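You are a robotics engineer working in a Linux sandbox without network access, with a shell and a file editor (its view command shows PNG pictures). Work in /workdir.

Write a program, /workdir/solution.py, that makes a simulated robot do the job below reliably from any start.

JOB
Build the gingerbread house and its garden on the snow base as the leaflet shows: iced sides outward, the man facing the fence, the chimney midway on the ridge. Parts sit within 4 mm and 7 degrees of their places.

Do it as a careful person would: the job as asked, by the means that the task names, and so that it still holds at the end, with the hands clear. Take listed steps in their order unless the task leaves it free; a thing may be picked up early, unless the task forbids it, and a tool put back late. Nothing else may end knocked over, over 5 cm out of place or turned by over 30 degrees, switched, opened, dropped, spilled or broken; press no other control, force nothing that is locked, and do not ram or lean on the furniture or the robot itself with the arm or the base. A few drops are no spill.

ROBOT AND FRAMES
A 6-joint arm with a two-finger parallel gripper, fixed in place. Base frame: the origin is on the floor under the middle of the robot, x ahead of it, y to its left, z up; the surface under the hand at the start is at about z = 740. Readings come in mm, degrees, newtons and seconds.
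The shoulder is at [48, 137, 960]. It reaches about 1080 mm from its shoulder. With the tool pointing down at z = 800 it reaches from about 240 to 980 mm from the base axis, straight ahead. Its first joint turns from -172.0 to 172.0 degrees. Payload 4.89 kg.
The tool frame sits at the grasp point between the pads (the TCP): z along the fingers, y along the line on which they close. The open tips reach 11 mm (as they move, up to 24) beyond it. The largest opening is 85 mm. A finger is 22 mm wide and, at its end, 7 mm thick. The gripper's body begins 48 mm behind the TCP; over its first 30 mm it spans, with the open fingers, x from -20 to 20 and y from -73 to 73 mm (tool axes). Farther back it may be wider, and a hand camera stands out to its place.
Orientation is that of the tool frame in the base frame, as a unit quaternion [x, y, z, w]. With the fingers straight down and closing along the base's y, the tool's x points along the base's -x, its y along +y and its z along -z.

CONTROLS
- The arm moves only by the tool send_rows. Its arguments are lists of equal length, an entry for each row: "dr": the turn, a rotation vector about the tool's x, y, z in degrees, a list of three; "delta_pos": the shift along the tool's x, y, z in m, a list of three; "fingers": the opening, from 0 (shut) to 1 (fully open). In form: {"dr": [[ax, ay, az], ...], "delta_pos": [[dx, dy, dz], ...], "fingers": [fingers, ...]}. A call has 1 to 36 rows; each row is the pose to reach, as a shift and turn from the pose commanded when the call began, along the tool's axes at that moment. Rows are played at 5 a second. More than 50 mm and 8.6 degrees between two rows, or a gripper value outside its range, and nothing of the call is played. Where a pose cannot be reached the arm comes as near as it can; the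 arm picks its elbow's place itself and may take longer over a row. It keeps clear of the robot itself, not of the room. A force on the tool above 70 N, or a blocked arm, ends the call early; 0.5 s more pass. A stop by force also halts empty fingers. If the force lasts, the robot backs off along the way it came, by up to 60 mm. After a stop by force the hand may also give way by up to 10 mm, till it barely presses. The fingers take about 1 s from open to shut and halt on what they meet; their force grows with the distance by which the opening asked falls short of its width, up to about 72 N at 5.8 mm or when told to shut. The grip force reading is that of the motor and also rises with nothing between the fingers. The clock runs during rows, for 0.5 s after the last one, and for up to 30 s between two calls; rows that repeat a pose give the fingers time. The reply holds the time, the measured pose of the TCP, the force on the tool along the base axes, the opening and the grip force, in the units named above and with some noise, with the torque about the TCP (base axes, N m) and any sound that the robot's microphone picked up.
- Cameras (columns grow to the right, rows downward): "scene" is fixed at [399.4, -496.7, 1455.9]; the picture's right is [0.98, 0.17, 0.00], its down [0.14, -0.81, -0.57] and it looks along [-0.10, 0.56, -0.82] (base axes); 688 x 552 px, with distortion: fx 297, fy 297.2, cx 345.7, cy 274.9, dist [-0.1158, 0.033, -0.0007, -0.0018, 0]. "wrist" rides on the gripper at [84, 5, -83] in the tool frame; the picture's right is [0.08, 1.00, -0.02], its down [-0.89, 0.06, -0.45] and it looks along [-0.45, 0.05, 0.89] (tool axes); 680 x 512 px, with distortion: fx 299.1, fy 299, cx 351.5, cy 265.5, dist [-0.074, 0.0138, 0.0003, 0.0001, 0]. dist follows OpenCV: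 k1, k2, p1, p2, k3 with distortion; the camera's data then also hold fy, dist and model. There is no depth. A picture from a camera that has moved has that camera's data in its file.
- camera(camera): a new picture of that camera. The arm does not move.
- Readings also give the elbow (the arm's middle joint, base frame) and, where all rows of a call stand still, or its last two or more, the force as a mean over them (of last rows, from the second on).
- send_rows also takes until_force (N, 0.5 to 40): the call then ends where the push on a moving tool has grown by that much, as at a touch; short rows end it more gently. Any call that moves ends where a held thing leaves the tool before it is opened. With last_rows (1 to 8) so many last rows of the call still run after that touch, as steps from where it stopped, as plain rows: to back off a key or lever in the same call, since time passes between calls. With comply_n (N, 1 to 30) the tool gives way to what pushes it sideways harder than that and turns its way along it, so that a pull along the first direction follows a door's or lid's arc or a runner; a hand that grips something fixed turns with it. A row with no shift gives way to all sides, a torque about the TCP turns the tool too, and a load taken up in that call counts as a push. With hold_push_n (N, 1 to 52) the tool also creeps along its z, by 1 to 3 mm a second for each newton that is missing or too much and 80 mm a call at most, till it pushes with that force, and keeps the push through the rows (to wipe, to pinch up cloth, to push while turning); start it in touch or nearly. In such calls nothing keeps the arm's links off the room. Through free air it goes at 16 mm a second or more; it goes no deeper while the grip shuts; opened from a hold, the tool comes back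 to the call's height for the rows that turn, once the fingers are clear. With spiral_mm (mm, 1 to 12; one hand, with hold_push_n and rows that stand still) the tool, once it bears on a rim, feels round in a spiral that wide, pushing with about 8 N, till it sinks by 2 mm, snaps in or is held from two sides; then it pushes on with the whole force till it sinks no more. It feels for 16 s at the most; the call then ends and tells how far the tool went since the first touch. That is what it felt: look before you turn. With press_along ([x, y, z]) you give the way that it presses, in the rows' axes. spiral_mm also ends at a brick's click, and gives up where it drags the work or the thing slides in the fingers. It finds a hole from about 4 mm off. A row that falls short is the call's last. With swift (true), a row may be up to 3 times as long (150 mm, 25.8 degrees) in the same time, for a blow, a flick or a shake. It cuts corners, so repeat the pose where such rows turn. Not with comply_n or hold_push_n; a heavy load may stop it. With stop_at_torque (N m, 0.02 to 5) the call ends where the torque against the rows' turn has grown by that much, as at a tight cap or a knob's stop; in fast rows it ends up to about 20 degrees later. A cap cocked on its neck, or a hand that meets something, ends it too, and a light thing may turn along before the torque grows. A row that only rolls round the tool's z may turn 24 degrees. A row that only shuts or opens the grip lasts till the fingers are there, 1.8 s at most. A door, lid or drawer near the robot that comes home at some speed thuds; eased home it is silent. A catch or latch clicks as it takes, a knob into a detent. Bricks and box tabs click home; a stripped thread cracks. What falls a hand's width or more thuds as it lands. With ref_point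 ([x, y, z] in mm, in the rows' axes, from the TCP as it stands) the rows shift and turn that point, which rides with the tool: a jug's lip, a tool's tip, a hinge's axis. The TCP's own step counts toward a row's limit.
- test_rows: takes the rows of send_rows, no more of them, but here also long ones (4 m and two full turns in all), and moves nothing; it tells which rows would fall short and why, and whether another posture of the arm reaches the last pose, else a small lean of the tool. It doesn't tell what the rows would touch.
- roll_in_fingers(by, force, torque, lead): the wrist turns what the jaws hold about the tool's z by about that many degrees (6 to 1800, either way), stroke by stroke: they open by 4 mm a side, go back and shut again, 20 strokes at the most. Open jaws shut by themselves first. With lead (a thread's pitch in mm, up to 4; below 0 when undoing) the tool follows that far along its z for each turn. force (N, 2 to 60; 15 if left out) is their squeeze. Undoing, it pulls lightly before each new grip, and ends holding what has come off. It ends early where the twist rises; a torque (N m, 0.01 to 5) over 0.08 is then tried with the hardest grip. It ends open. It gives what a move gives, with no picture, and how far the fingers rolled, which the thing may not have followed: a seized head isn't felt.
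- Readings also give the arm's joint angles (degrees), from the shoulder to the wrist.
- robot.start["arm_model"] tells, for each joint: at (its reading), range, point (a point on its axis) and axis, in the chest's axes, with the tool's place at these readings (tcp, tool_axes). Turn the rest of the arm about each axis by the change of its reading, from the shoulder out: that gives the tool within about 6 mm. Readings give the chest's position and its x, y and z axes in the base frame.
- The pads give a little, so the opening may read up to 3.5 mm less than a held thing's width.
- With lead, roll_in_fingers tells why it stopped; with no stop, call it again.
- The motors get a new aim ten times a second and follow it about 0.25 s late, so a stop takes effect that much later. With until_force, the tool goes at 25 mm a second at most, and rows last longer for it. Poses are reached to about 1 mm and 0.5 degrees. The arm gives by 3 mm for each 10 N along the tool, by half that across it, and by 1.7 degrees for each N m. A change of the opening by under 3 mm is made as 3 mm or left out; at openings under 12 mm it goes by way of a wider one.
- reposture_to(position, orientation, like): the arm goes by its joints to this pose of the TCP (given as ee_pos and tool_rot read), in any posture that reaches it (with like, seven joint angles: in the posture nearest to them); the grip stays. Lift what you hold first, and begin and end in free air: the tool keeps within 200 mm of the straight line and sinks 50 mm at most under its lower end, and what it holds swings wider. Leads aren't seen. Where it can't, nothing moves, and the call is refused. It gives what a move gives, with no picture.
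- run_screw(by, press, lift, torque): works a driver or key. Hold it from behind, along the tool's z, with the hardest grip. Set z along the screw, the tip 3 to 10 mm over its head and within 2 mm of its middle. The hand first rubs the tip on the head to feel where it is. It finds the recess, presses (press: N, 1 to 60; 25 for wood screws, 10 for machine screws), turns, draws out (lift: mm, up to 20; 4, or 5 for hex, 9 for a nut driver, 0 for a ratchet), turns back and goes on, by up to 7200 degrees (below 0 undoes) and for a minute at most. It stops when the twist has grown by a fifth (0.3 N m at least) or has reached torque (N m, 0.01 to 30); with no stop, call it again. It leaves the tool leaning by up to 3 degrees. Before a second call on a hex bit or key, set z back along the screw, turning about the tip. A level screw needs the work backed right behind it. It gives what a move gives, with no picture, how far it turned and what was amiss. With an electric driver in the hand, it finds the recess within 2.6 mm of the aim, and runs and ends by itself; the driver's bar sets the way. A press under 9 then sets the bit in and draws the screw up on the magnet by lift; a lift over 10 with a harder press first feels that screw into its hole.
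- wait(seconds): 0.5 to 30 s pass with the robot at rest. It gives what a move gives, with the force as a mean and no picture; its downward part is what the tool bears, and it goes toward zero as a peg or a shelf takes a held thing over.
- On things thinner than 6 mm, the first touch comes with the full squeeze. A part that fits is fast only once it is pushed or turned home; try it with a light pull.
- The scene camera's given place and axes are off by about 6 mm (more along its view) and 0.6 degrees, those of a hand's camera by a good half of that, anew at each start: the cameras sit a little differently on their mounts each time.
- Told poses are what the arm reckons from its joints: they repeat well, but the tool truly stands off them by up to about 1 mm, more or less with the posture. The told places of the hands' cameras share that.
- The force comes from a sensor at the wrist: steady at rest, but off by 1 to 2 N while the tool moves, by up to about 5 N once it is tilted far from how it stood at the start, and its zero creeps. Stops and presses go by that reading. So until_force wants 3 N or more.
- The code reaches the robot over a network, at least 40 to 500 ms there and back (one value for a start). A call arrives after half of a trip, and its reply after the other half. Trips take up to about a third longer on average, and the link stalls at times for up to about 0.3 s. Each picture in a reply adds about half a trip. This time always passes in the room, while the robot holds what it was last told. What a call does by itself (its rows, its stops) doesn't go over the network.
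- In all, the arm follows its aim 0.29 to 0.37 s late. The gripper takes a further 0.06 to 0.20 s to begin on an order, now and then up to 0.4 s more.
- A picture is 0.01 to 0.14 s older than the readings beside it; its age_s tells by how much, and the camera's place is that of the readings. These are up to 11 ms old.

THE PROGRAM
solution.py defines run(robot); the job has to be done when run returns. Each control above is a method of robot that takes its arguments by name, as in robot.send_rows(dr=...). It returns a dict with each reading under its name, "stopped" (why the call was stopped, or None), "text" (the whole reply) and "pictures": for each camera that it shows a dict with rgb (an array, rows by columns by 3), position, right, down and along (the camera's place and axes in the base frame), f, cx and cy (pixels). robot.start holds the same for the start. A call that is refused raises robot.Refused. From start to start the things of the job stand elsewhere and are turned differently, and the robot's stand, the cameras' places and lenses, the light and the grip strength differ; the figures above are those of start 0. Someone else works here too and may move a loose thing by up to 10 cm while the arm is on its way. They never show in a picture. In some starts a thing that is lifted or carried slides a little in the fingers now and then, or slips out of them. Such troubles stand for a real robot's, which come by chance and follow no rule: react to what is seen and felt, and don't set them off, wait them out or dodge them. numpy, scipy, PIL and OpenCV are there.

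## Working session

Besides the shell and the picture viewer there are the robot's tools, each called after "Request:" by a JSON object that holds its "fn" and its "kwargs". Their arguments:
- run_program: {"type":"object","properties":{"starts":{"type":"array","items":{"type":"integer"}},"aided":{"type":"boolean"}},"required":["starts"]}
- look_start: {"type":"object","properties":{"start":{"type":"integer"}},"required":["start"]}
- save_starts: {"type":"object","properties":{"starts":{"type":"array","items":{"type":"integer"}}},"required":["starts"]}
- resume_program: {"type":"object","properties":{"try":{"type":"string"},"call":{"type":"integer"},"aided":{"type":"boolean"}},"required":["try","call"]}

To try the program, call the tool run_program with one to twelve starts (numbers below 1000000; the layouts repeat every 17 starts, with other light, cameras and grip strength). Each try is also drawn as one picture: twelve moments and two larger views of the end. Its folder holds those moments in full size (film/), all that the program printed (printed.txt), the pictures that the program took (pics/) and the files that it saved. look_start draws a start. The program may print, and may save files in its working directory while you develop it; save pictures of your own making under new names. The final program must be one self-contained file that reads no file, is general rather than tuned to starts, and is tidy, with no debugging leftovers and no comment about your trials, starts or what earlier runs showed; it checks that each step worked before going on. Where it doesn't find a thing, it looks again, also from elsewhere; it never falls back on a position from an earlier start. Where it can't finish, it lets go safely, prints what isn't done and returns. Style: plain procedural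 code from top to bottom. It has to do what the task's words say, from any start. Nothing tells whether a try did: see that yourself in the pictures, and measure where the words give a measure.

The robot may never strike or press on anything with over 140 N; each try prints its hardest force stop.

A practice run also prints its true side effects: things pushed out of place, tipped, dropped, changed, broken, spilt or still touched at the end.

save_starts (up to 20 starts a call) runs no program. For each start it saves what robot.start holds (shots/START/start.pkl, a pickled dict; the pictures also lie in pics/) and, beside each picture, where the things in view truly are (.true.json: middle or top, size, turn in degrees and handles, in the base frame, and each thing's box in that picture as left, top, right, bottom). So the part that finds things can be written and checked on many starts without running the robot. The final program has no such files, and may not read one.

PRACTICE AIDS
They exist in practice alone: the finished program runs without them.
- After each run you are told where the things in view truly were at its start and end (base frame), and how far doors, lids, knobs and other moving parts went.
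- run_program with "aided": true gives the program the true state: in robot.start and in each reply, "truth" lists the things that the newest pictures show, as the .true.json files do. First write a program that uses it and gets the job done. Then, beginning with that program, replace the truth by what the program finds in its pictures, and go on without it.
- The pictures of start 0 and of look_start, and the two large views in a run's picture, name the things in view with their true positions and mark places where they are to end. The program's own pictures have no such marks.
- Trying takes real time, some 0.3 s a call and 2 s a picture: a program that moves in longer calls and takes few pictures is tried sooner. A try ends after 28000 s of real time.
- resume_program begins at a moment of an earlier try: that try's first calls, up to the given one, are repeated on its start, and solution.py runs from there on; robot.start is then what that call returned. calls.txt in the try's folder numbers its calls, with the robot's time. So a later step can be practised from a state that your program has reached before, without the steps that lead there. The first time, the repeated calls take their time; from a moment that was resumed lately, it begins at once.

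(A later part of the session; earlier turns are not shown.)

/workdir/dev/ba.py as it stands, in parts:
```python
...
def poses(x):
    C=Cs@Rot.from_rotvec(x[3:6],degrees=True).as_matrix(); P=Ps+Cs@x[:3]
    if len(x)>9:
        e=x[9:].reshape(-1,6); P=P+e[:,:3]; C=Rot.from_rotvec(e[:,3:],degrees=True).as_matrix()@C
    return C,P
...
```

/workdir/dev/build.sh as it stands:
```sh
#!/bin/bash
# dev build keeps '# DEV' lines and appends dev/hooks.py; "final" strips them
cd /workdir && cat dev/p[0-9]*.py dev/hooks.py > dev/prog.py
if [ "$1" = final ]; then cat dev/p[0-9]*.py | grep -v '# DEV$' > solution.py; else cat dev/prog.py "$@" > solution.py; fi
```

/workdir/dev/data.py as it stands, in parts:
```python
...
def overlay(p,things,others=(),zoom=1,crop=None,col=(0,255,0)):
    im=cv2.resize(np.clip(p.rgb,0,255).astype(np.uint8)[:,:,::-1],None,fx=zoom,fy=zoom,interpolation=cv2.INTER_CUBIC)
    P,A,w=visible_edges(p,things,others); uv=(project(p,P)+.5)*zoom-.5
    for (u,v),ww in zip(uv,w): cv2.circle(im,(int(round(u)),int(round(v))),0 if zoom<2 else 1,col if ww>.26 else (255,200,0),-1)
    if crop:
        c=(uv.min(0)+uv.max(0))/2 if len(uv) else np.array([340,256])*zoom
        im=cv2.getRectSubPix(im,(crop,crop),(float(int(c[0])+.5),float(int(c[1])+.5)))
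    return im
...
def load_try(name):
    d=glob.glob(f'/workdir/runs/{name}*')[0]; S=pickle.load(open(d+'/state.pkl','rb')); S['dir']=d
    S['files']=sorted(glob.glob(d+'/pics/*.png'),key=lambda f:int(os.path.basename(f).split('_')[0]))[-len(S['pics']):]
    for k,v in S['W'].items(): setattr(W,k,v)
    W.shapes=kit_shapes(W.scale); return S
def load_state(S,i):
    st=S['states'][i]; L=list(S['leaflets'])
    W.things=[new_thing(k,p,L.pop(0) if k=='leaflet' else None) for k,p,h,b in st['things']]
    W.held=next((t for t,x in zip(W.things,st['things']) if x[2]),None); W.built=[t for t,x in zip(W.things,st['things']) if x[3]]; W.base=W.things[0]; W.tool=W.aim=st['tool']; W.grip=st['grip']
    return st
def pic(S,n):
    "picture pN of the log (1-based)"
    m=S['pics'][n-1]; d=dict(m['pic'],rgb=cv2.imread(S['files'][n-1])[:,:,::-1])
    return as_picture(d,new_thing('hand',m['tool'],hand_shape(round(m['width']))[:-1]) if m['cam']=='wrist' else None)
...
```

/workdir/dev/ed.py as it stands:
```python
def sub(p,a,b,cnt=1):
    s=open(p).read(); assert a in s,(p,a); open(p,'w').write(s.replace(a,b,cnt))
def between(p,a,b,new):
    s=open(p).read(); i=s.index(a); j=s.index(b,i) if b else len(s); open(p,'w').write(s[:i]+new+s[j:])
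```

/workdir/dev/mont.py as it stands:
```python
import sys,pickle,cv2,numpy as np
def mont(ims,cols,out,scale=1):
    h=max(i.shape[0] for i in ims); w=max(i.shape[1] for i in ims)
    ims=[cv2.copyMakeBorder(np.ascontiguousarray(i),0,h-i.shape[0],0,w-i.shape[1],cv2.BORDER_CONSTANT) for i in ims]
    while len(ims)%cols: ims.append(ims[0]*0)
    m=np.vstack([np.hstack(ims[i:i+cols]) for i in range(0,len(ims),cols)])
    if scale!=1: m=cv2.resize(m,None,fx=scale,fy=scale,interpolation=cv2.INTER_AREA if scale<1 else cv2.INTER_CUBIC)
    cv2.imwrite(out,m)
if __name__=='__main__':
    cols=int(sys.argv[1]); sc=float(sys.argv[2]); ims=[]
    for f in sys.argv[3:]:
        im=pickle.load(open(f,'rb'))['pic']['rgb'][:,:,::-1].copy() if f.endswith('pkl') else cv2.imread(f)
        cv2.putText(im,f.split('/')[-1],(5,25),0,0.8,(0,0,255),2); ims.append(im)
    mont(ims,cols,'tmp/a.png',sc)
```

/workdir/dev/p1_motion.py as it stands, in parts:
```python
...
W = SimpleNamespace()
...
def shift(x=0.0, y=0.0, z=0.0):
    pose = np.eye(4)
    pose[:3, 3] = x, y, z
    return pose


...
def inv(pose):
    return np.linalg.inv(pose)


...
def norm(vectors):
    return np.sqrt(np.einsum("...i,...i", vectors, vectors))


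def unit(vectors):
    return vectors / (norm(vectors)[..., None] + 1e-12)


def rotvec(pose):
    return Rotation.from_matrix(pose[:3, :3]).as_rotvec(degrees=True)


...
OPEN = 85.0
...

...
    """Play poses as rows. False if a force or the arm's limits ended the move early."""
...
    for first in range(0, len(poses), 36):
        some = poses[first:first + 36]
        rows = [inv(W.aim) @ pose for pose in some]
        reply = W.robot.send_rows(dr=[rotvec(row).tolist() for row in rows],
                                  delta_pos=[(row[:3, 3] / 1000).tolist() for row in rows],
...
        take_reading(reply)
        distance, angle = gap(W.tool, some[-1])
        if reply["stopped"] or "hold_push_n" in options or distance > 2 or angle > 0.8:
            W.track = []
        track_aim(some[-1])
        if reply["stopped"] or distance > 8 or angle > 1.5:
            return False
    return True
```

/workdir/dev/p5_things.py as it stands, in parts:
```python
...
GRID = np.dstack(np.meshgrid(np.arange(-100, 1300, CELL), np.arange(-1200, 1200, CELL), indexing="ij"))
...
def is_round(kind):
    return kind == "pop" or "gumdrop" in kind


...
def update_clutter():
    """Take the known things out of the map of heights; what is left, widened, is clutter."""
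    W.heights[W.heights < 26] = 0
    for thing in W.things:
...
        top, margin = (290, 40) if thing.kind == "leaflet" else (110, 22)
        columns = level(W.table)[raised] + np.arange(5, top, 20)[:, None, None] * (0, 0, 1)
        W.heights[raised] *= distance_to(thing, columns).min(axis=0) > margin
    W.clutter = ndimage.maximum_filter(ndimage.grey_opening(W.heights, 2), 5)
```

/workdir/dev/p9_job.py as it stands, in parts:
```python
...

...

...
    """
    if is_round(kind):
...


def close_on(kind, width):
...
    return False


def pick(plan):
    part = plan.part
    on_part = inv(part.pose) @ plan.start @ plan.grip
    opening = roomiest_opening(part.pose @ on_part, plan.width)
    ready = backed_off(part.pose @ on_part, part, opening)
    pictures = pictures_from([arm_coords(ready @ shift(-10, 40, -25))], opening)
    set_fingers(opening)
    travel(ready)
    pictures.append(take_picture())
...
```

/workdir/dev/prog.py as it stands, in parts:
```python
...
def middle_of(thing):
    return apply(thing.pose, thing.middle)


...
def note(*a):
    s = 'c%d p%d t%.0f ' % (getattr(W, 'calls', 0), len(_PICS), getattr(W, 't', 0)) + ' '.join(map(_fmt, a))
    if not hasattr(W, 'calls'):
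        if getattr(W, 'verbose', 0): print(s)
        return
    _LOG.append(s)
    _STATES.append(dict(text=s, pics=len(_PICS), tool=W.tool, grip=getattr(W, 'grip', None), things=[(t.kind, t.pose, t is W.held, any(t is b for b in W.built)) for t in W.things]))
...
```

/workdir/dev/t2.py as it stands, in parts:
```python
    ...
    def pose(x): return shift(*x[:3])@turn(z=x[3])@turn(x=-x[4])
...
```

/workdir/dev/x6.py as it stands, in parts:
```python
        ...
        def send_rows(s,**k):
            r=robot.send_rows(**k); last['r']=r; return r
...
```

```bash
cd /workdir && cat dev/p2_shapes.py dev/data.py
```

```text
# ---------------------------------------------------------------- solids

UPRIGHT = turn(x=90)
SIDEWAYS = turn(z=90) @ turn(x=90)


def box(width, depth, x=0.0, y=0.0):
    return np.array([(-1, -1), (1, -1), (1, 1), (-1, 1)]) * (width / 2, depth / 2) + (x, y)


def arc(radius, x=0.0, y=0.0, start=0.0, end=342.0, count=20):
    angles = np.linspace(start, end, count)
    return np.c_[x + radius * cosd(angles), y + radius * sind(angles)]


def mirrored(*half):
    """A whole outline from its right half, given from bottom to top."""
    return np.array([*half, *[(-x, y) for x, y in half[::-1] if x > 1e-6]], float)


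def solid(outline, holes, colour, frame):
    """What prisms and turned solids share: a map of the distance from their outline."""
    step = max(0.4, np.ptp(outline, axis=0).max() / 350)
    corner = outline.min(0) - 3
    inside = np.zeros(((np.ptp(outline, axis=0) + 6) / step).astype(int)[::-1] + 1, np.uint8)
    for ring, value in [(outline, 1), *[(hole, 0) for hole in holes]]:
        cv2.fillPoly(inside, [np.round((ring - corner) / step).astype(np.int32)], value)
    depth = np.maximum(ndimage.distance_transform_edt(inside) - 1, 0)
    field = (ndimage.distance_transform_edt(1 - inside) - depth) * step
    return SimpleNamespace(field=field, corner=corner, step=step, colour=colour,
                           frame=frame, unframe=inv(frame))


def prism(outline, low, high, colour=None, holes=(), frame=np.eye(4), scale=1.0):
    """An anticlockwise outline drawn out along z.

    Each sample of its edges holds a point, a direction and the normals of the two faces.
    """
    outline, low, high = np.array(outline) * scale, low * scale, high * scale
    holes = [np.array(hole)[::-1] * scale for hole in holes]
    piece = solid(outline, holes, colour, frame)
    spacing = max(1.5, np.ptp(outline, axis=0).max() / 80)
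    up, edges = np.array([0.0, 0.0, 1.0]), []

    def add_edge(start, end, face, other_face):
        count = max(1, round(norm(end - start) / spacing))
        for part in (np.arange(count) + 0.5) / count:
            edges.append([start + (end - start) * part, unit(end - start), face, other_face])

    for ring in [outline, *holes]:
        ring = np.c_[ring, np.zeros(len(ring))]
        outward = unit(np.cross(np.roll(ring, -1, axis=0) - ring, up))
        for k, point in enumerate(ring):
            add_edge(ring[k - 1] + high * up, point + high * up, outward[k - 1], up)
            add_edge(ring[k - 1] + low * up, point + low * up, outward[k - 1], -up)
            if np.cross(outward[k - 1], outward[k]) @ up > 0:
                add_edge(point + low * up, point + high * up, outward[k - 1], outward[k])
    piece.edges = np.array(edges) @ frame[:3, :3].T
    piece.edges[:, 0] += frame[:3, 3]
    cells = np.argwhere(piece.field < max(-2.5, 0.6 * piece.field.min()))
    cells = cells[np.random.default_rng(0).choice(len(cells), 40)]
    spots = cells[:, ::-1] * piece.step + piece.corner
    piece.skin = apply(frame, np.c_[spots, np.tile([low, high], 20)])
    piece.bounds = np.array([[*outline.min(0), low], [*outline.max(0), high]])
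    piece.turned = False
    return piece


def lathe(profile, colour=None, scale=1.0):
    """A profile of (radius, z), from bottom to top, turned about z."""
    profile = np.array(profile) * scale
    piece = solid(mirrored(*profile), [], colour, np.eye(4))
    meridian = []
    for start, end in zip(profile, profile[1:]):
        count = max(1, round(norm(end - start) / 1.5))
        across, up = unit(end - start)
        for part in (np.arange(count) + 0.5) / count:
            radius, z = start + (end - start) * part
            meridian.append([(radius, 0, z), (0, 1, 0), (up, 0, -across), (up, 0, -across)])
    piece.edges = np.concatenate([np.array(meridian) @ turn(z=angle)[:3, :3].T
                                  for angle in range(0, 360, 8)])
    radius, low, high = profile[:, 0].max(), profile[0, 1], profile[-1, 1]
    heights = np.linspace(min((low + high) / 2, high - 1.4 * radius), high - 0.5 * radius, 20)
    piece.skin = np.c_[arc(0.4 * radius, end=2600), heights]
    piece.bounds = np.array([[-radius, -radius, low], [radius, radius, high]])
    piece.turned = True
    return piece


def piece_distance(piece, points):
    """The signed distance of points, given in the piece's own frame, from its surface."""
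    flat = points[..., :2]
    if piece.turned:
        flat = np.stack([norm(flat), points[..., 2]], axis=-1)
    cells = (flat - piece.corner) / piece.step
    kept = np.clip(cells, 0, np.array(piece.field.shape[::-1]) - 1)
    index = np.round(kept).astype(int)
    distance = piece.field[index[..., 1], index[..., 0]] + norm(cells - kept) * piece.step
    if piece.turned:
        return distance
    beyond = np.maximum(piece.bounds[0, 2] - points[..., 2], points[..., 2] - piece.bounds[1, 2])
    return np.where((distance > 0) & (beyond > 0),
                    np.hypot(distance, beyond), np.maximum(distance, beyond))


def distance_to(thing, points):
    local = apply(inv(thing.pose), points)
    return np.min([piece_distance(piece, apply(piece.unframe, local))
                   for piece in thing.shape], axis=0)


def hidden_by(thing, points, eye, margin):
    """Which points the thing, grown by margin, hides from the eye."""
    hidden = np.zeros(len(points), bool)
    for piece in thing.shape:
        unplace = piece.unframe @ inv(thing.pose)
        start = apply(unplace, points)
        way = apply(unplace, eye) - start + 1e-9
        crossings = (piece.bounds[:, None] + [[[-margin]], [[margin]]] - start) / way
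        enter = np.maximum(crossings.min(0).max(1), 0)
        leave = np.minimum(crossings.max(0).min(1), 1)
        near = np.flatnonzero((enter < leave) & ~hidden)
        if len(near):
            parts = np.linspace(enter[near], leave[near], 14)[..., None]
            hidden[near] = piece_distance(piece, start[near] + parts * way[near]).min(0) < margin
    return hidden


# ---------------------------------------------------------------- the hand's shape

def tip_reach(width):
    """How far the fingertips stand beyond the tool's point at this opening."""
    return float(np.interp(width, [10, 20, 40, 60, 85], [24.7, 24.5, 22.9, 19.4, 11.3]))


@lru_cache(maxsize=None)
def hand_shape(width):
    y, z = width / 2, tip_reach(width)
    knuckle = np.array([min(63 + width / 7, 71), -65 - width * 0.29])
    pad = [(y, z), (y, z - 38), (y + 13.5, z - 42), (y + 13.5, z - 8), (y + 7, z - 7), (y + 7, z)]
    joint = [(y + 2, z - 38), (y + 2, z - 58), (y + 31, z - 58), (y + 29, z - 46), (y + 13, z - 40)]
    links = [(y + 2, z - 48), (6, -55), (20, -100), (42, -100), knuckle - (3, 12),
             knuckle + (1, 2), (y + 31, z - 52)]
    camera = [(37, -118), (37, -127), (73, -121), (101, -109), (91, -86), (63, -97)]
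    pieces = [prism(outline, -half, half, frame=turn(z=side) @ SIDEWAYS)
              for side in (0, 180) for outline, half in ((pad, 11), (joint, 14), (links, 19.5))]
    return pieces + [
        prism(mirrored((43, -110), (43, -85), (18, -49)), -20, 20, frame=SIDEWAYS),
        prism(arc(39, end=330, count=12), -200, -103),
        prism(box(22, 38, -46), -125, -86),
        prism(camera, -20, 20, frame=UPRIGHT)]


@lru_cache(maxsize=None)
def hand_points(width):
    """Points on the hand's surface, and the room that each needs; least at the fingertips."""
    hand = SimpleNamespace(pose=np.eye(4), shape=hand_shape(width))
    lattice = np.mgrid[-60:101:10, -70:71:10, -200:-30:10].reshape(3, -1).T
    faces = lattice[abs(distance_to(hand, lattice) + 4) < 5]
    points = np.concatenate([*[piece.edges[:, 0] for piece in hand.shape], faces])
    spacing = np.select([points[:, 2:] > tip_reach(width) - 9, points[:, 2:] > -36], [2.5, 5.0], 10.0)
    points = points[np.unique(np.c_[np.round(points / spacing), spacing], axis=0, return_index=True)[1]]
    return points, np.interp(tip_reach(width) - points[:, 2], [10, 60, 110], [0, 1.5, 6])


def edge_points(shape):
    points = np.concatenate([piece.edges[:, 0] for piece in shape])
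    return points[::len(points) // 300 + 1]


# ---------------------------------------------------------------- the kit

SLOPE = 40.0
APEX = 72 + 55 * sind(SLOPE) / cosd(SLOPE)
BASE_TOP, BASE_FLOOR, RACK_TOP, RACK_FLOOR = 17.0, 6.0, 14.0, 4.0
HOUSE_Y = 48.0
RACK_ROWS = (-57.0, -19.0, 19.0, 57.0)
GUMDROP_HOLES = {"purple": (0, -98), "yellow": (0, -68), "red": (0, -38)}
POP_HOLES = ((-46, -48), (-100, -52))
POP_STICK = 55.0
FLAT = ("window gable", "door gable", "side wall", "lower tree", "upper tree", "man", "fence")


def on_slope(down, out):
    """A gable's point, so far down from the apex and so far out from the slope."""
    return down * cosd(SLOPE) + out * sind(SLOPE), APEX - down * sind(SLOPE) + out * cosd(SLOPE)


def kit_shapes(scale):
    """The shapes of all things. Flat parts stand in their xz plane, with the icing toward -y."""
    def slab(outline, low, high, colour, holes=()):
        return prism(outline, low, high, colour, holes, scale=scale)

    def flat(outline, thickness, colour, holes=()):
        return [prism(outline, -thickness / 2, thickness / 2, colour, holes, UPRIGHT, scale)]

    slots = [box(111, 8, 0, HOUSE_Y + 55), box(111, 8, 0, HOUSE_Y - 55), box(33, 8, 88, -52)]
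    for side in (-1, 1):
        slots += [box(8, 95, 51.5 * side, HOUSE_Y), box(21, 7, 108 * side, HOUSE_Y),
                  box(65, 8, 58 * side, -102)]
    slots += [arc(8.8, *hole) for hole in GUMDROP_HOLES.values()]
    slots += [arc(3.5, *hole, end=324, count=10) for hole in POP_HOLES]
    peg = [on_slope(*p) for p in ((59.2, 0), (59.2, 10), (57, 13.4), (48, 13.4), (45.8, 10), (45.8, 0))]
    gable = mirrored((55, 0), (55, 72), *peg, (0, APEX))
    door = mirrored((12.5, 13), *arc(12.5, 0, 40, 0, 90, 5))
    fence = mirrored((32, 0), (32, 35), (24, 44), (16, 35), (8, 44), (0, 35))
    lower_tree = mirrored((10, 0), (10, 20), (28.5, 20), (15, 40), (22.5, 40), (12.4, 57.5),
                          (16.3, 57.5), (6.5, 72), (5.5, 72), (3.5, 68), (3.5, 47.5))
    upper_tree = mirrored((3.5, 30), (3.5, 0), (28.5, 0), (17, 22.3), (22.5, 22.3),
                          (12.8, 40), (16, 40), (0, 70))
    man = mirrored((16, 0), (15, 12), (10.5, 26), (9.7, 40.3),
                   *arc(5.2, 19, 45.5, -90, 90, 5), (7, 51), *arc(10, 0, 64, -60, 90, 8))
    return {
        "base": [slab(box(277, 237), 6, BASE_TOP, "white", slots),
                 slab(box(288, 248), 0, 6, None)],
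        "wall rack": [slab(box(127, 144), 0, RACK_TOP, None)],
        "figure rack": [slab(box(171, 144), 0, RACK_TOP, None)],
        "gable": flat(gable, 7, "brown"),
        "window gable": flat(gable, 7, "brown", [box(22, 24, 0, 55)]),
        "door gable": flat(gable, 7, "brown", [door]),
        "side wall": flat(box(94, 70, 0, 35), 7, "brown"),
        "fence": flat(fence, 7, "brown"),
        "man": flat(man, 7, "brown"),
        "lower tree": flat(lower_tree, 6, "green"),
        "upper tree": flat(upper_tree, 6, "green"),
        "roof": [slab(box(143.5, 82.4), 0, 7, "brown", [box(10, 15, x, -10) for x in (-55, 55)]),
                 slab(box(22, 22, 0, -4.7), 7, 21.4, "pink"),
                 slab(box(138, 3, 0, -37), 7, 8.5, "white")],
        "chimney": [*flat(mirrored((0, 11.4), (13.6, 0), (15.7, 0), (15.7, 38)), 24, "brown"),
                    slab(box(33.2, 25.8), 38, 41.2, "white")],
        "pop": [lathe(arc(11, 0, POP_STICK, -90, 90, 23), "pink", scale),
                lathe([(0, 0), *arc(1, 2, 1, -90, 0, 4), (3, POP_STICK - 11)], "white", scale)],
        **{colour + " gumdrop": [lathe([(0, 0), *arc(1, 7, 1, -90, 0, 10), *arc(8, 0, 16, 0, 90, 12)],
                                       colour, scale)] for colour in GUMDROP_HOLES},
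    }
import pickle,glob,numpy as np,cv2,sys
sys.path.insert(0,'/workdir'); sys.path.insert(0,'/workdir/dev')
from mont import mont
def surveys(sel=None,name='s*[yo]'):
    for f in sorted(glob.glob(f'/workdir/runs/*/{name}.pkl')):
        n=int(f.split('start')[1].split('/')[0])
        if sel and n not in sel: continue
        yield n,pickle.load(open(f,'rb'))
from prog import *
def pics_of(d,tag=None):
    return [as_picture(v['pic'],new_thing('hand',v['tool'],hand_shape(85)[:-1])) for v in d['views'] if tag in (None,v['tag'])]
def overlay(p,things,others=(),zoom=1,crop=None,col=(0,255,0)):
    im=cv2.resize(np.clip(p.rgb,0,255).astype(np.uint8)[:,:,::-1],None,fx=zoom,fy=zoom,interpolation=cv2.INTER_CUBIC)
    P,A,w=visible_edges(p,things,others); uv=(project(p,P)+.5)*zoom-.5
    for (u,v),ww in zip(uv,w): cv2.circle(im,(int(round(u)),int(round(v))),0 if zoom<2 else 1,col if ww>.26 else (255,200,0),-1)
    if crop:
        c=(uv.min(0)+uv.max(0))/2 if len(uv) else np.array([340,256])*zoom
        im=cv2.getRectSubPix(im,(crop,crop),(float(int(c[0])+.5),float(int(c[1])+.5)))
    return im
NAMES={'snow base':'base','roof panel':'roof','lower tree half':'lower tree','upper tree half':'upper tree','biscuit fence':'fence','cake pop':'pop','gingerbread man':'man'}
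def true_things(truth,table,s):
    out=[]
    for t in truth:
        k=NAMES.get(t['name'],t['name'])
        if k not in W.shapes: continue
        if k=='pop':
            pose=shift(*t['centre'])@turn(z=t['yaw'])@turn(x=t['tilt'])@shift(z=-33*s)
        else: pose=shift(*t['centre'][:2],table+(0 if k in('base','roof') else 4*s))@turn(z=t['yaw'])
        out.append(new_thing(k,pose))
    return out
CAL=pickle.load(open('/workdir/tmp/cal.pkl','rb'))
def setup(n):
    b,s,me=CAL[n]; W.mount_error=me; W.scale=s; W.table=b[2,3]; W.shapes=kit_shapes(s); W.base=new_thing('base',b)
def world(n):
    setup(n); T,W.clutter=pickle.load(open(f'/workdir/tmp/world{n}.pkl','rb')); W.things=[new_thing(*t) for t in T]; W.base=W.things[0]; W.held=None
np.set_printoptions(precision=2,suppress=True,linewidth=200)
import json,os
def load_try(name):
    d=glob.glob(f'/workdir/runs/{name}*')[0]; S=pickle.load(open(d+'/state.pkl','rb')); S['dir']=d
    S['files']=sorted(glob.glob(d+'/pics/*.png'),key=lambda f:int(os.path.basename(f).split('_')[0]))[-len(S['pics']):]
    for k,v in S['W'].items(): setattr(W,k,v)
    W.shapes=kit_shapes(W.scale); return S
def load_state(S,i):
    st=S['states'][i]; L=list(S['leaflets'])
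    W.things=[new_thing(k,p,L.pop(0) if k=='leaflet' else None) for k,p,h,b in st['things']]
    W.held=next((t for t,x in zip(W.things,st['things']) if x[2]),None); W.built=[t for t,x in zip(W.things,st['things']) if x[3]]; W.base=W.things[0]; W.tool=W.aim=st['tool']; W.grip=st['grip']
    return st
def pic(S,n):
    "picture pN of the log (1-based)"
    m=S['pics'][n-1]; d=dict(m['pic'],rgb=cv2.imread(S['files'][n-1])[:,:,::-1])
    return as_picture(d,new_thing('hand',m['tool'],hand_shape(round(m['width']))[:-1]) if m['cam']=='wrist' else None)
def states(S,word): return [i for i,s in enumerate(S['states']) if word in s['text']]
```

```bash
cd /workdir/dev && cat ed.py && python - <<'E'
from ed import *
sub('p1_motion.py','''def follow(poses, **options):
    """Play poses as rows. False if a force or the arm's limits ended the move early."""
    for first in range(0, len(poses), 36):
        some = poses[first:first + 36]
        rows = [inv(W.aim) @ pose for pose in some]
        reply = W.robot.send_rows(dr=[rotvec(row).tolist() for row in rows],
                                  delta_pos=[(row[:3, 3] / 1000).tolist() for row in rows],
                                  fingers=[W.opening / OPEN] * len(rows), **options)''','''def follow(poses, first_opening=None, **options):
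    """Play poses as rows. False if a force or the arm's limits ended the move early."""
    openings = np.array([first_opening or W.opening] + [W.opening] * (len(poses) - 1)) / OPEN
    for first in range(0, len(poses), 36):
        some = poses[first:first + 36]
        rows = [inv(W.aim) @ pose for pose in some]
        reply = W.robot.send_rows(dr=[rotvec(row).tolist() for row in rows],
                                  delta_pos=[(row[:3, 3] / 1000).tolist() for row in rows],
                                  fingers=openings[first:first + 36].tolist(), **options)''')
between('p9_job.py','def close_on(','def pick(','''def closings(kind, width):
    """Pairs of openings to try on a part, the gentlest first: one to close with and one to hold with.

    The jaws squeeze fully, which crushes a biscuit, when they go under about 4.3 mm; and they
    shut by 3 mm more, which dents a sweet, when they barely touch and are asked for 1 mm less.
    """
    if is_round(kind):
        first, step = (0.8, 0.25) if kind == "pop" else (0.55, 0.17)
        return [(width - short,) * 2 for short in np.arange(first, 4.1, step)]
    if width > 10:
        return [(width - 3,) * 2]
    thin = [(min(4.85, hold), hold) for hold in np.linspace(5.5, 4.5, 16)]
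    return [(1.6 + width / 2,) * 2] * 2 * int(width > 6.6) + thin


def close_on(kind, width):
    """Close the fingers, by tries and only as hard as needed. True if they hold the part."""
    grasp = W.aim
    enough = 1.2 if kind == "pop" else 0.9 if is_round(kind) else 2.4
    for count, (closing, holding) in enumerate(closings(kind, width)):
        W.opening = min(OPEN, max(12, width + 3) + count * 0.37 % 1.5)
        follow([grasp @ shift(z=-1)] * 2)
        W.opening = holding
        follow([grasp] * 4, closing)
        note("closing", width - holding, W.width, W.squeeze)  # DEV
        if W.squeeze >= enough:
            return width - 6 < W.width < width + 3
    return False


''')
sub('p5_things.py','''        raised = np.nonzero(W.heights)
        top, margin''','''        raised = np.nonzero(W.heights * (norm(GRID - middle_of(thing)[:2]) < thing.radius + 45))
        top, margin''')
E
grep -n "def pick" -B3 -A3 p9_job.py; ./build.sh; cat ../runs/018_start216/printed.txt | tail -3; tail -3 ../runs/018_start216/calls.txt | cut -c1-200; grep -h "pop" ../runs/018_start2{18,21,22,23}/log.txt | grep "check pop\|find pop" | cut -c1-90 | head -30; cat crop.py
```

```text
def sub(p,a,b,cnt=1):
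    s=open(p).read(); assert a in s,(p,a); open(p,'w').write(s.replace(a,b,cnt))
def between(p,a,b,new):
    s=open(p).read(); i=s.index(a); j=s.index(b,i) if b else len(s); open(p,'w').write(s[:i]+new+s[j:])
95-    return False
96-
97-
98:def pick(plan):
99-    part = plan.part
100-    on_part = inv(part.pose) @ plan.start @ plan.grip
101-    opening = roomiest_opening(part.pose @ on_part, plan.width)
54 79.3 s camera
55 83.4 s send_rows
56 83.5 s camera
c56 p29 t87 find pop (0.61 0 0) [629.6 -175.2 736.6]
c56 p29 t87 find pop (0.61 0 0) [661.7 -227.7 736.4]
c400 p133 t834 check pop 0.56 [-6.4 1.0 -2.0 0.1 0.1 0.0]
c407 p135 t850 check pop 0.56 [-2.2 0.5 -1.2 -0.1 0.3 -0.2]
c451 p140 t923 check pop 0.13 [-1.1 0.0 1.1 -0.9 -1.7 0.0]
c456 p142 t936 check pop 0.71 [6.2 -0.8 3.0 0.2 -0.6 0.3]
c477 p145 t975 check pop 0.53 [-1.7 -0.0 -1.4 0.2 -0.2 -0.2]
c500 p148 t1014 check pop 0.59 [-0.9 0.3 -0.6 -0.5 -1.8 -0.1]
c56 p29 t85 find pop (0.51 0 0) [585.4 -116.8 743.3]
c56 p29 t85 find pop (0.63 0 0) [788.1 -33.9 743.0]
c390 p119 t788 check pop 0.76 [-0.5 -0.8 0.3 -1.0 -1.2 -0.1]
c438 p125 t874 check pop 0.64 [4.2 -2.4 -0.6 -2.5 -0.1 -0.0]
c477 p132 t941 find pop (0.00 0.00 0.00) [1170.4 324.0 743.5]
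c482 p134 t952 check pop 0.45 [-0.2 -0.7 -1.5 -0.9 0.1 0.1]
c529 p140 t1040 check pop 0.62 [-1.8 7.5 2.6 7.6 0.7 0.1]
c68 p35 t140 find pop (0.47 0.46 0.13) [863.7 -54.0 733.9]
c80 p41 t173 find pop (0.47 0.13 0.11) [863.7 -54.0 733.9]
c423 p135 t865 check pop 0.57 [-0.8 -0.4 -0.2 0.2 0.2 0.1]
c448 p138 t905 check pop 0.36 [0.8 -0.1 -1.0 -1.4 -0.8 0.0]
c453 p140 t918 check pop 0.48 [-2.0 -0.4 -0.3 -0.7 1.2 -0.0]
c476 p143 t957 check pop 0.38 [-3.4 0.6 -13.3 2.0 -0.4 -0.0]
c494 p148 t997 find pop (0.18 0.18 0.12) [629.6 -106.9 734.3]
c56 p29 t92 find pop (0.64 0 0) [547.1 2.7 761.6]
c56 p29 t92 find pop (0.69 0 0) [532.0 -29.0 743.7]
c431 p131 t940 check pop 0.74 [-0.8 -0.4 0.9 -0.0 -0.6 0.2]
c453 p134 t976 check pop 0.75 [-0.7 1.4 -0.7 0.8 0.2 0.1]
c458 p136 t986 check pop 0.57 [0.3 2.2 0.1 2.2 -1.8 0.1]
c478 p138 t1016 check pop 0.45 [-1.2 8.5 -1.7 -2.3 -1.0 -0.4]
c531 p144 t1111 check pop 0.80 [3.8 0.5 -0.5 1.5 1.6 0.0]
c584 p150 t1207 check pop 0.80 [-3.5 -0.6 -1.0 -0.3 -1.6 0.1]
# crop.py TRY "(n,..)" [x0 x1 y0 y1 zoom cols]
from data import *
S=load_try(sys.argv[1]); a=[float(v) for v in sys.argv[3:]] or [0,680,0,512,0.7,4]; x0,x1,y0,y1=map(int,a[:4]); ims=[]
for n in eval(sys.argv[2]):
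    im=cv2.resize(cv2.imread(S['files'][n-1])[y0:y1,x0:x1],None,fx=a[4],fy=a[4],interpolation=cv2.INTER_CUBIC if a[4]>1 else cv2.INTER_AREA); cv2.putText(im,str(n),(5,20),0,.6,(0,0,255),2); ims.append(im)
mont(ims,min(int(a[5]),len(ims)),'/workdir/tmp/a.png')
```

```bash
cd /workdir/dev
cat > t25.py <<'E'
# overlays of the pop at 'before' (2 pics) and 'in hand' states
from data import *
ims=[]
for name,ps in eval(sys.argv[1]):
    S=load_try(name)
    for n in ps:
        i=[i for i,s in enumerate(S['states']) if s['pics']==n and ('before' in s['text'] or 'in hand' in s['text'])][0]; st=load_state(S,i)
        part=W.held or min((t for t in W.things if t.kind=='pop'),key=lambda t:norm(middle_of(t)-W.tool[:3,3]))
        for k in ((n,) if W.held else (n-1,n)):
            im=overlay(pic(S,k),[part],zoom=2,crop=330); cv2.putText(im,name[-3:]+' %d'%k,(5,20),0,.6,(0,0,255),2); ims.append(im)
mont(ims,6,'/workdir/tmp/a.png')
E
python t25.py "[('018_start218',(133,135,136)),('018_start221',(119,120,125,126)),('018_start223',(136,138,139)),('018_start222',(143,))]"
```

```text
(no output)
```

View /workdir/tmp/a.png

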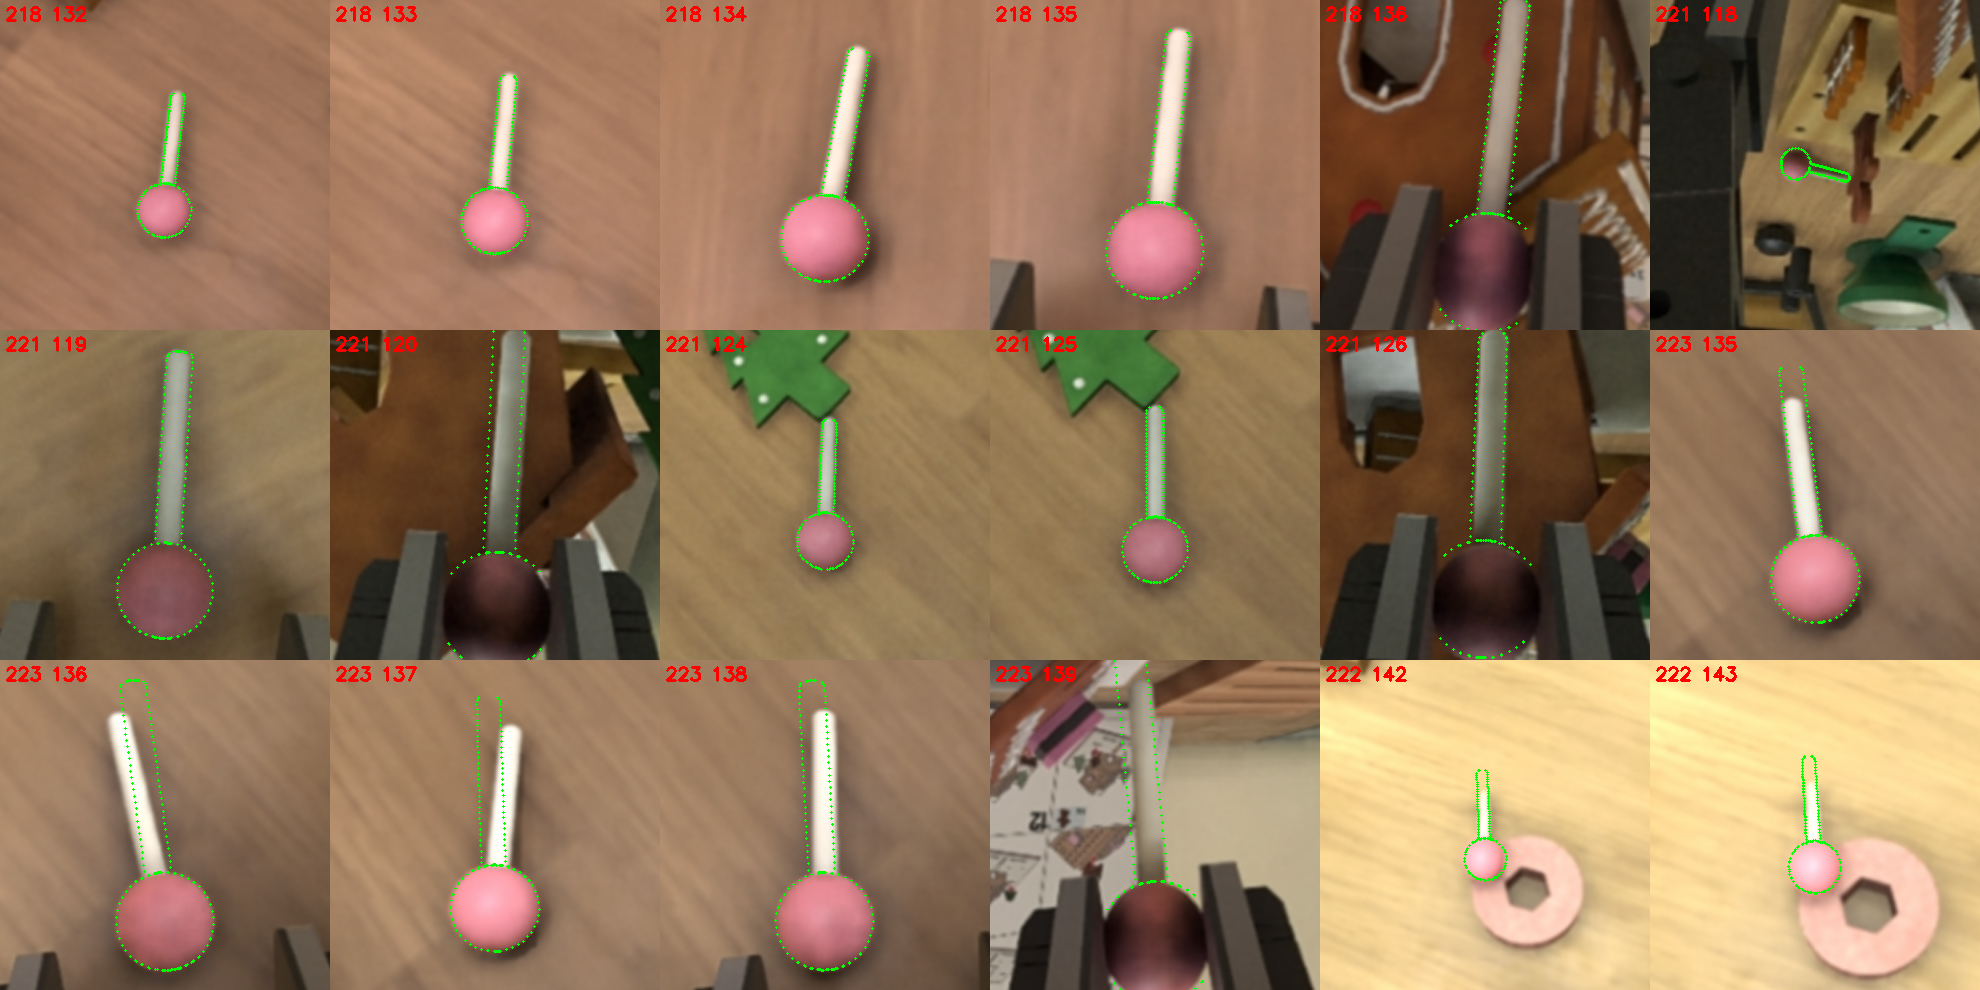

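```bash
cd /workdir/dev
python - <<'E'
from data import *
first=True
for n in (215,218,219,221,222,223,224,225,226):
    S=load_try('018_start%d'%n); on=False; out=[]
    for i,s in enumerate(S['states']):
        t=s['text']
        if ' == ' in t: on='== pop' in t; seen=0
        if on and ('in hand' in t) and not seen:
            seen=1; load_state(S,i); T=[x for x in S['pics'][s['pics']-1]['truth'] if 'pop' in x['name']]
            if not T: continue
            x=min(T,key=lambda x:norm(x['centre']-middle_of(W.held)))
            if first: print(x); first=False
            cam=W.tool@W.mount@W.mount_error
            out.append('p%d lean%.0f view%.0f %s'%(s['pics'],np.degrees(np.arccos(-W.grip[2,2])),np.degrees(np.arccos(unit(cam[:3,3]-W.held.pose[:3,3])[2])),t[t.index('T['):]))
        if on and ' left ' in t and seen==1 and 'REPLY' not in t: seen=2; out.append('left '+t.split('[')[1].split()[2]+' |')
    print(n,*out)
E
```

```text
{'name': 'cake pop', 'centre': [569.0, 313.0, 820.0], 'size': [23.0, 23.0, 68.0], 'yaw': 85.0, 'tilt': 2, 'foot_top_z': [785.0, 854.0]}
215 p116 lean45 view64 T[-0.1 -0.5 1.0]/2 left 11.1 | p122 lean45 view64 T[-0.4 -0.5 -0.3]/1 left 0.3 | p127 lean45 view64 T[2.1 -0.9 0.2]/1 left -0.7 |
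218 p136 lean45 view66 T[2.1 -0.1 0.5]/1 left 9.8 | p146 lean45 view65 T[-1.7 -0.3 -0.3]/-0 left -1.0 |
219 p157 lean60 view73 T[-1.0 0.1 -0.2]/1 left -0.1 |
221 p120 lean60 view77 T[-0.1 0.9 -0.1]/10 left 9.6 | p126 lean45 view64 T[-3.7 0.2 1.3]/-0 left 8.5 | p135 lean45 view6 T[-0.5 -0.1 -0.4]/-0 left 9.5 | p141 lean30 view52 T[0.2 -0.6 -0.9]/4 left 15.5 |
222 p136 lean30 view54 T[-0.6 0.1 -0.7]/2 left 0.9 |
223 p132 lean60 view74 T[0.2 -0.6 -0.0]/1 left -0.5 | p139 lean60 view75 T[6.5 0.8 1.2]/20 left 8.9 | p145 lean30 view51 T[2.9 -0.9 2.0]/2 left 10.3 |
224 p119 lean30 view51 T[-0.1 1.2 -1.5]/2 left 0.5 | p124 lean45 view63 T[0.3 -0.1 -0.5]/1 left -0.1 |
225 p118 lean30 view51 T[-0.3 0.3 -0.4]/2 left -5.5 |
226 p115 lean45 view7 T[0.9 -0.5 0.2]/-0 left -1.0 | p123 lean60 view71 T[-3.3 -0.2 0.4]/2 left 12.1 |
```

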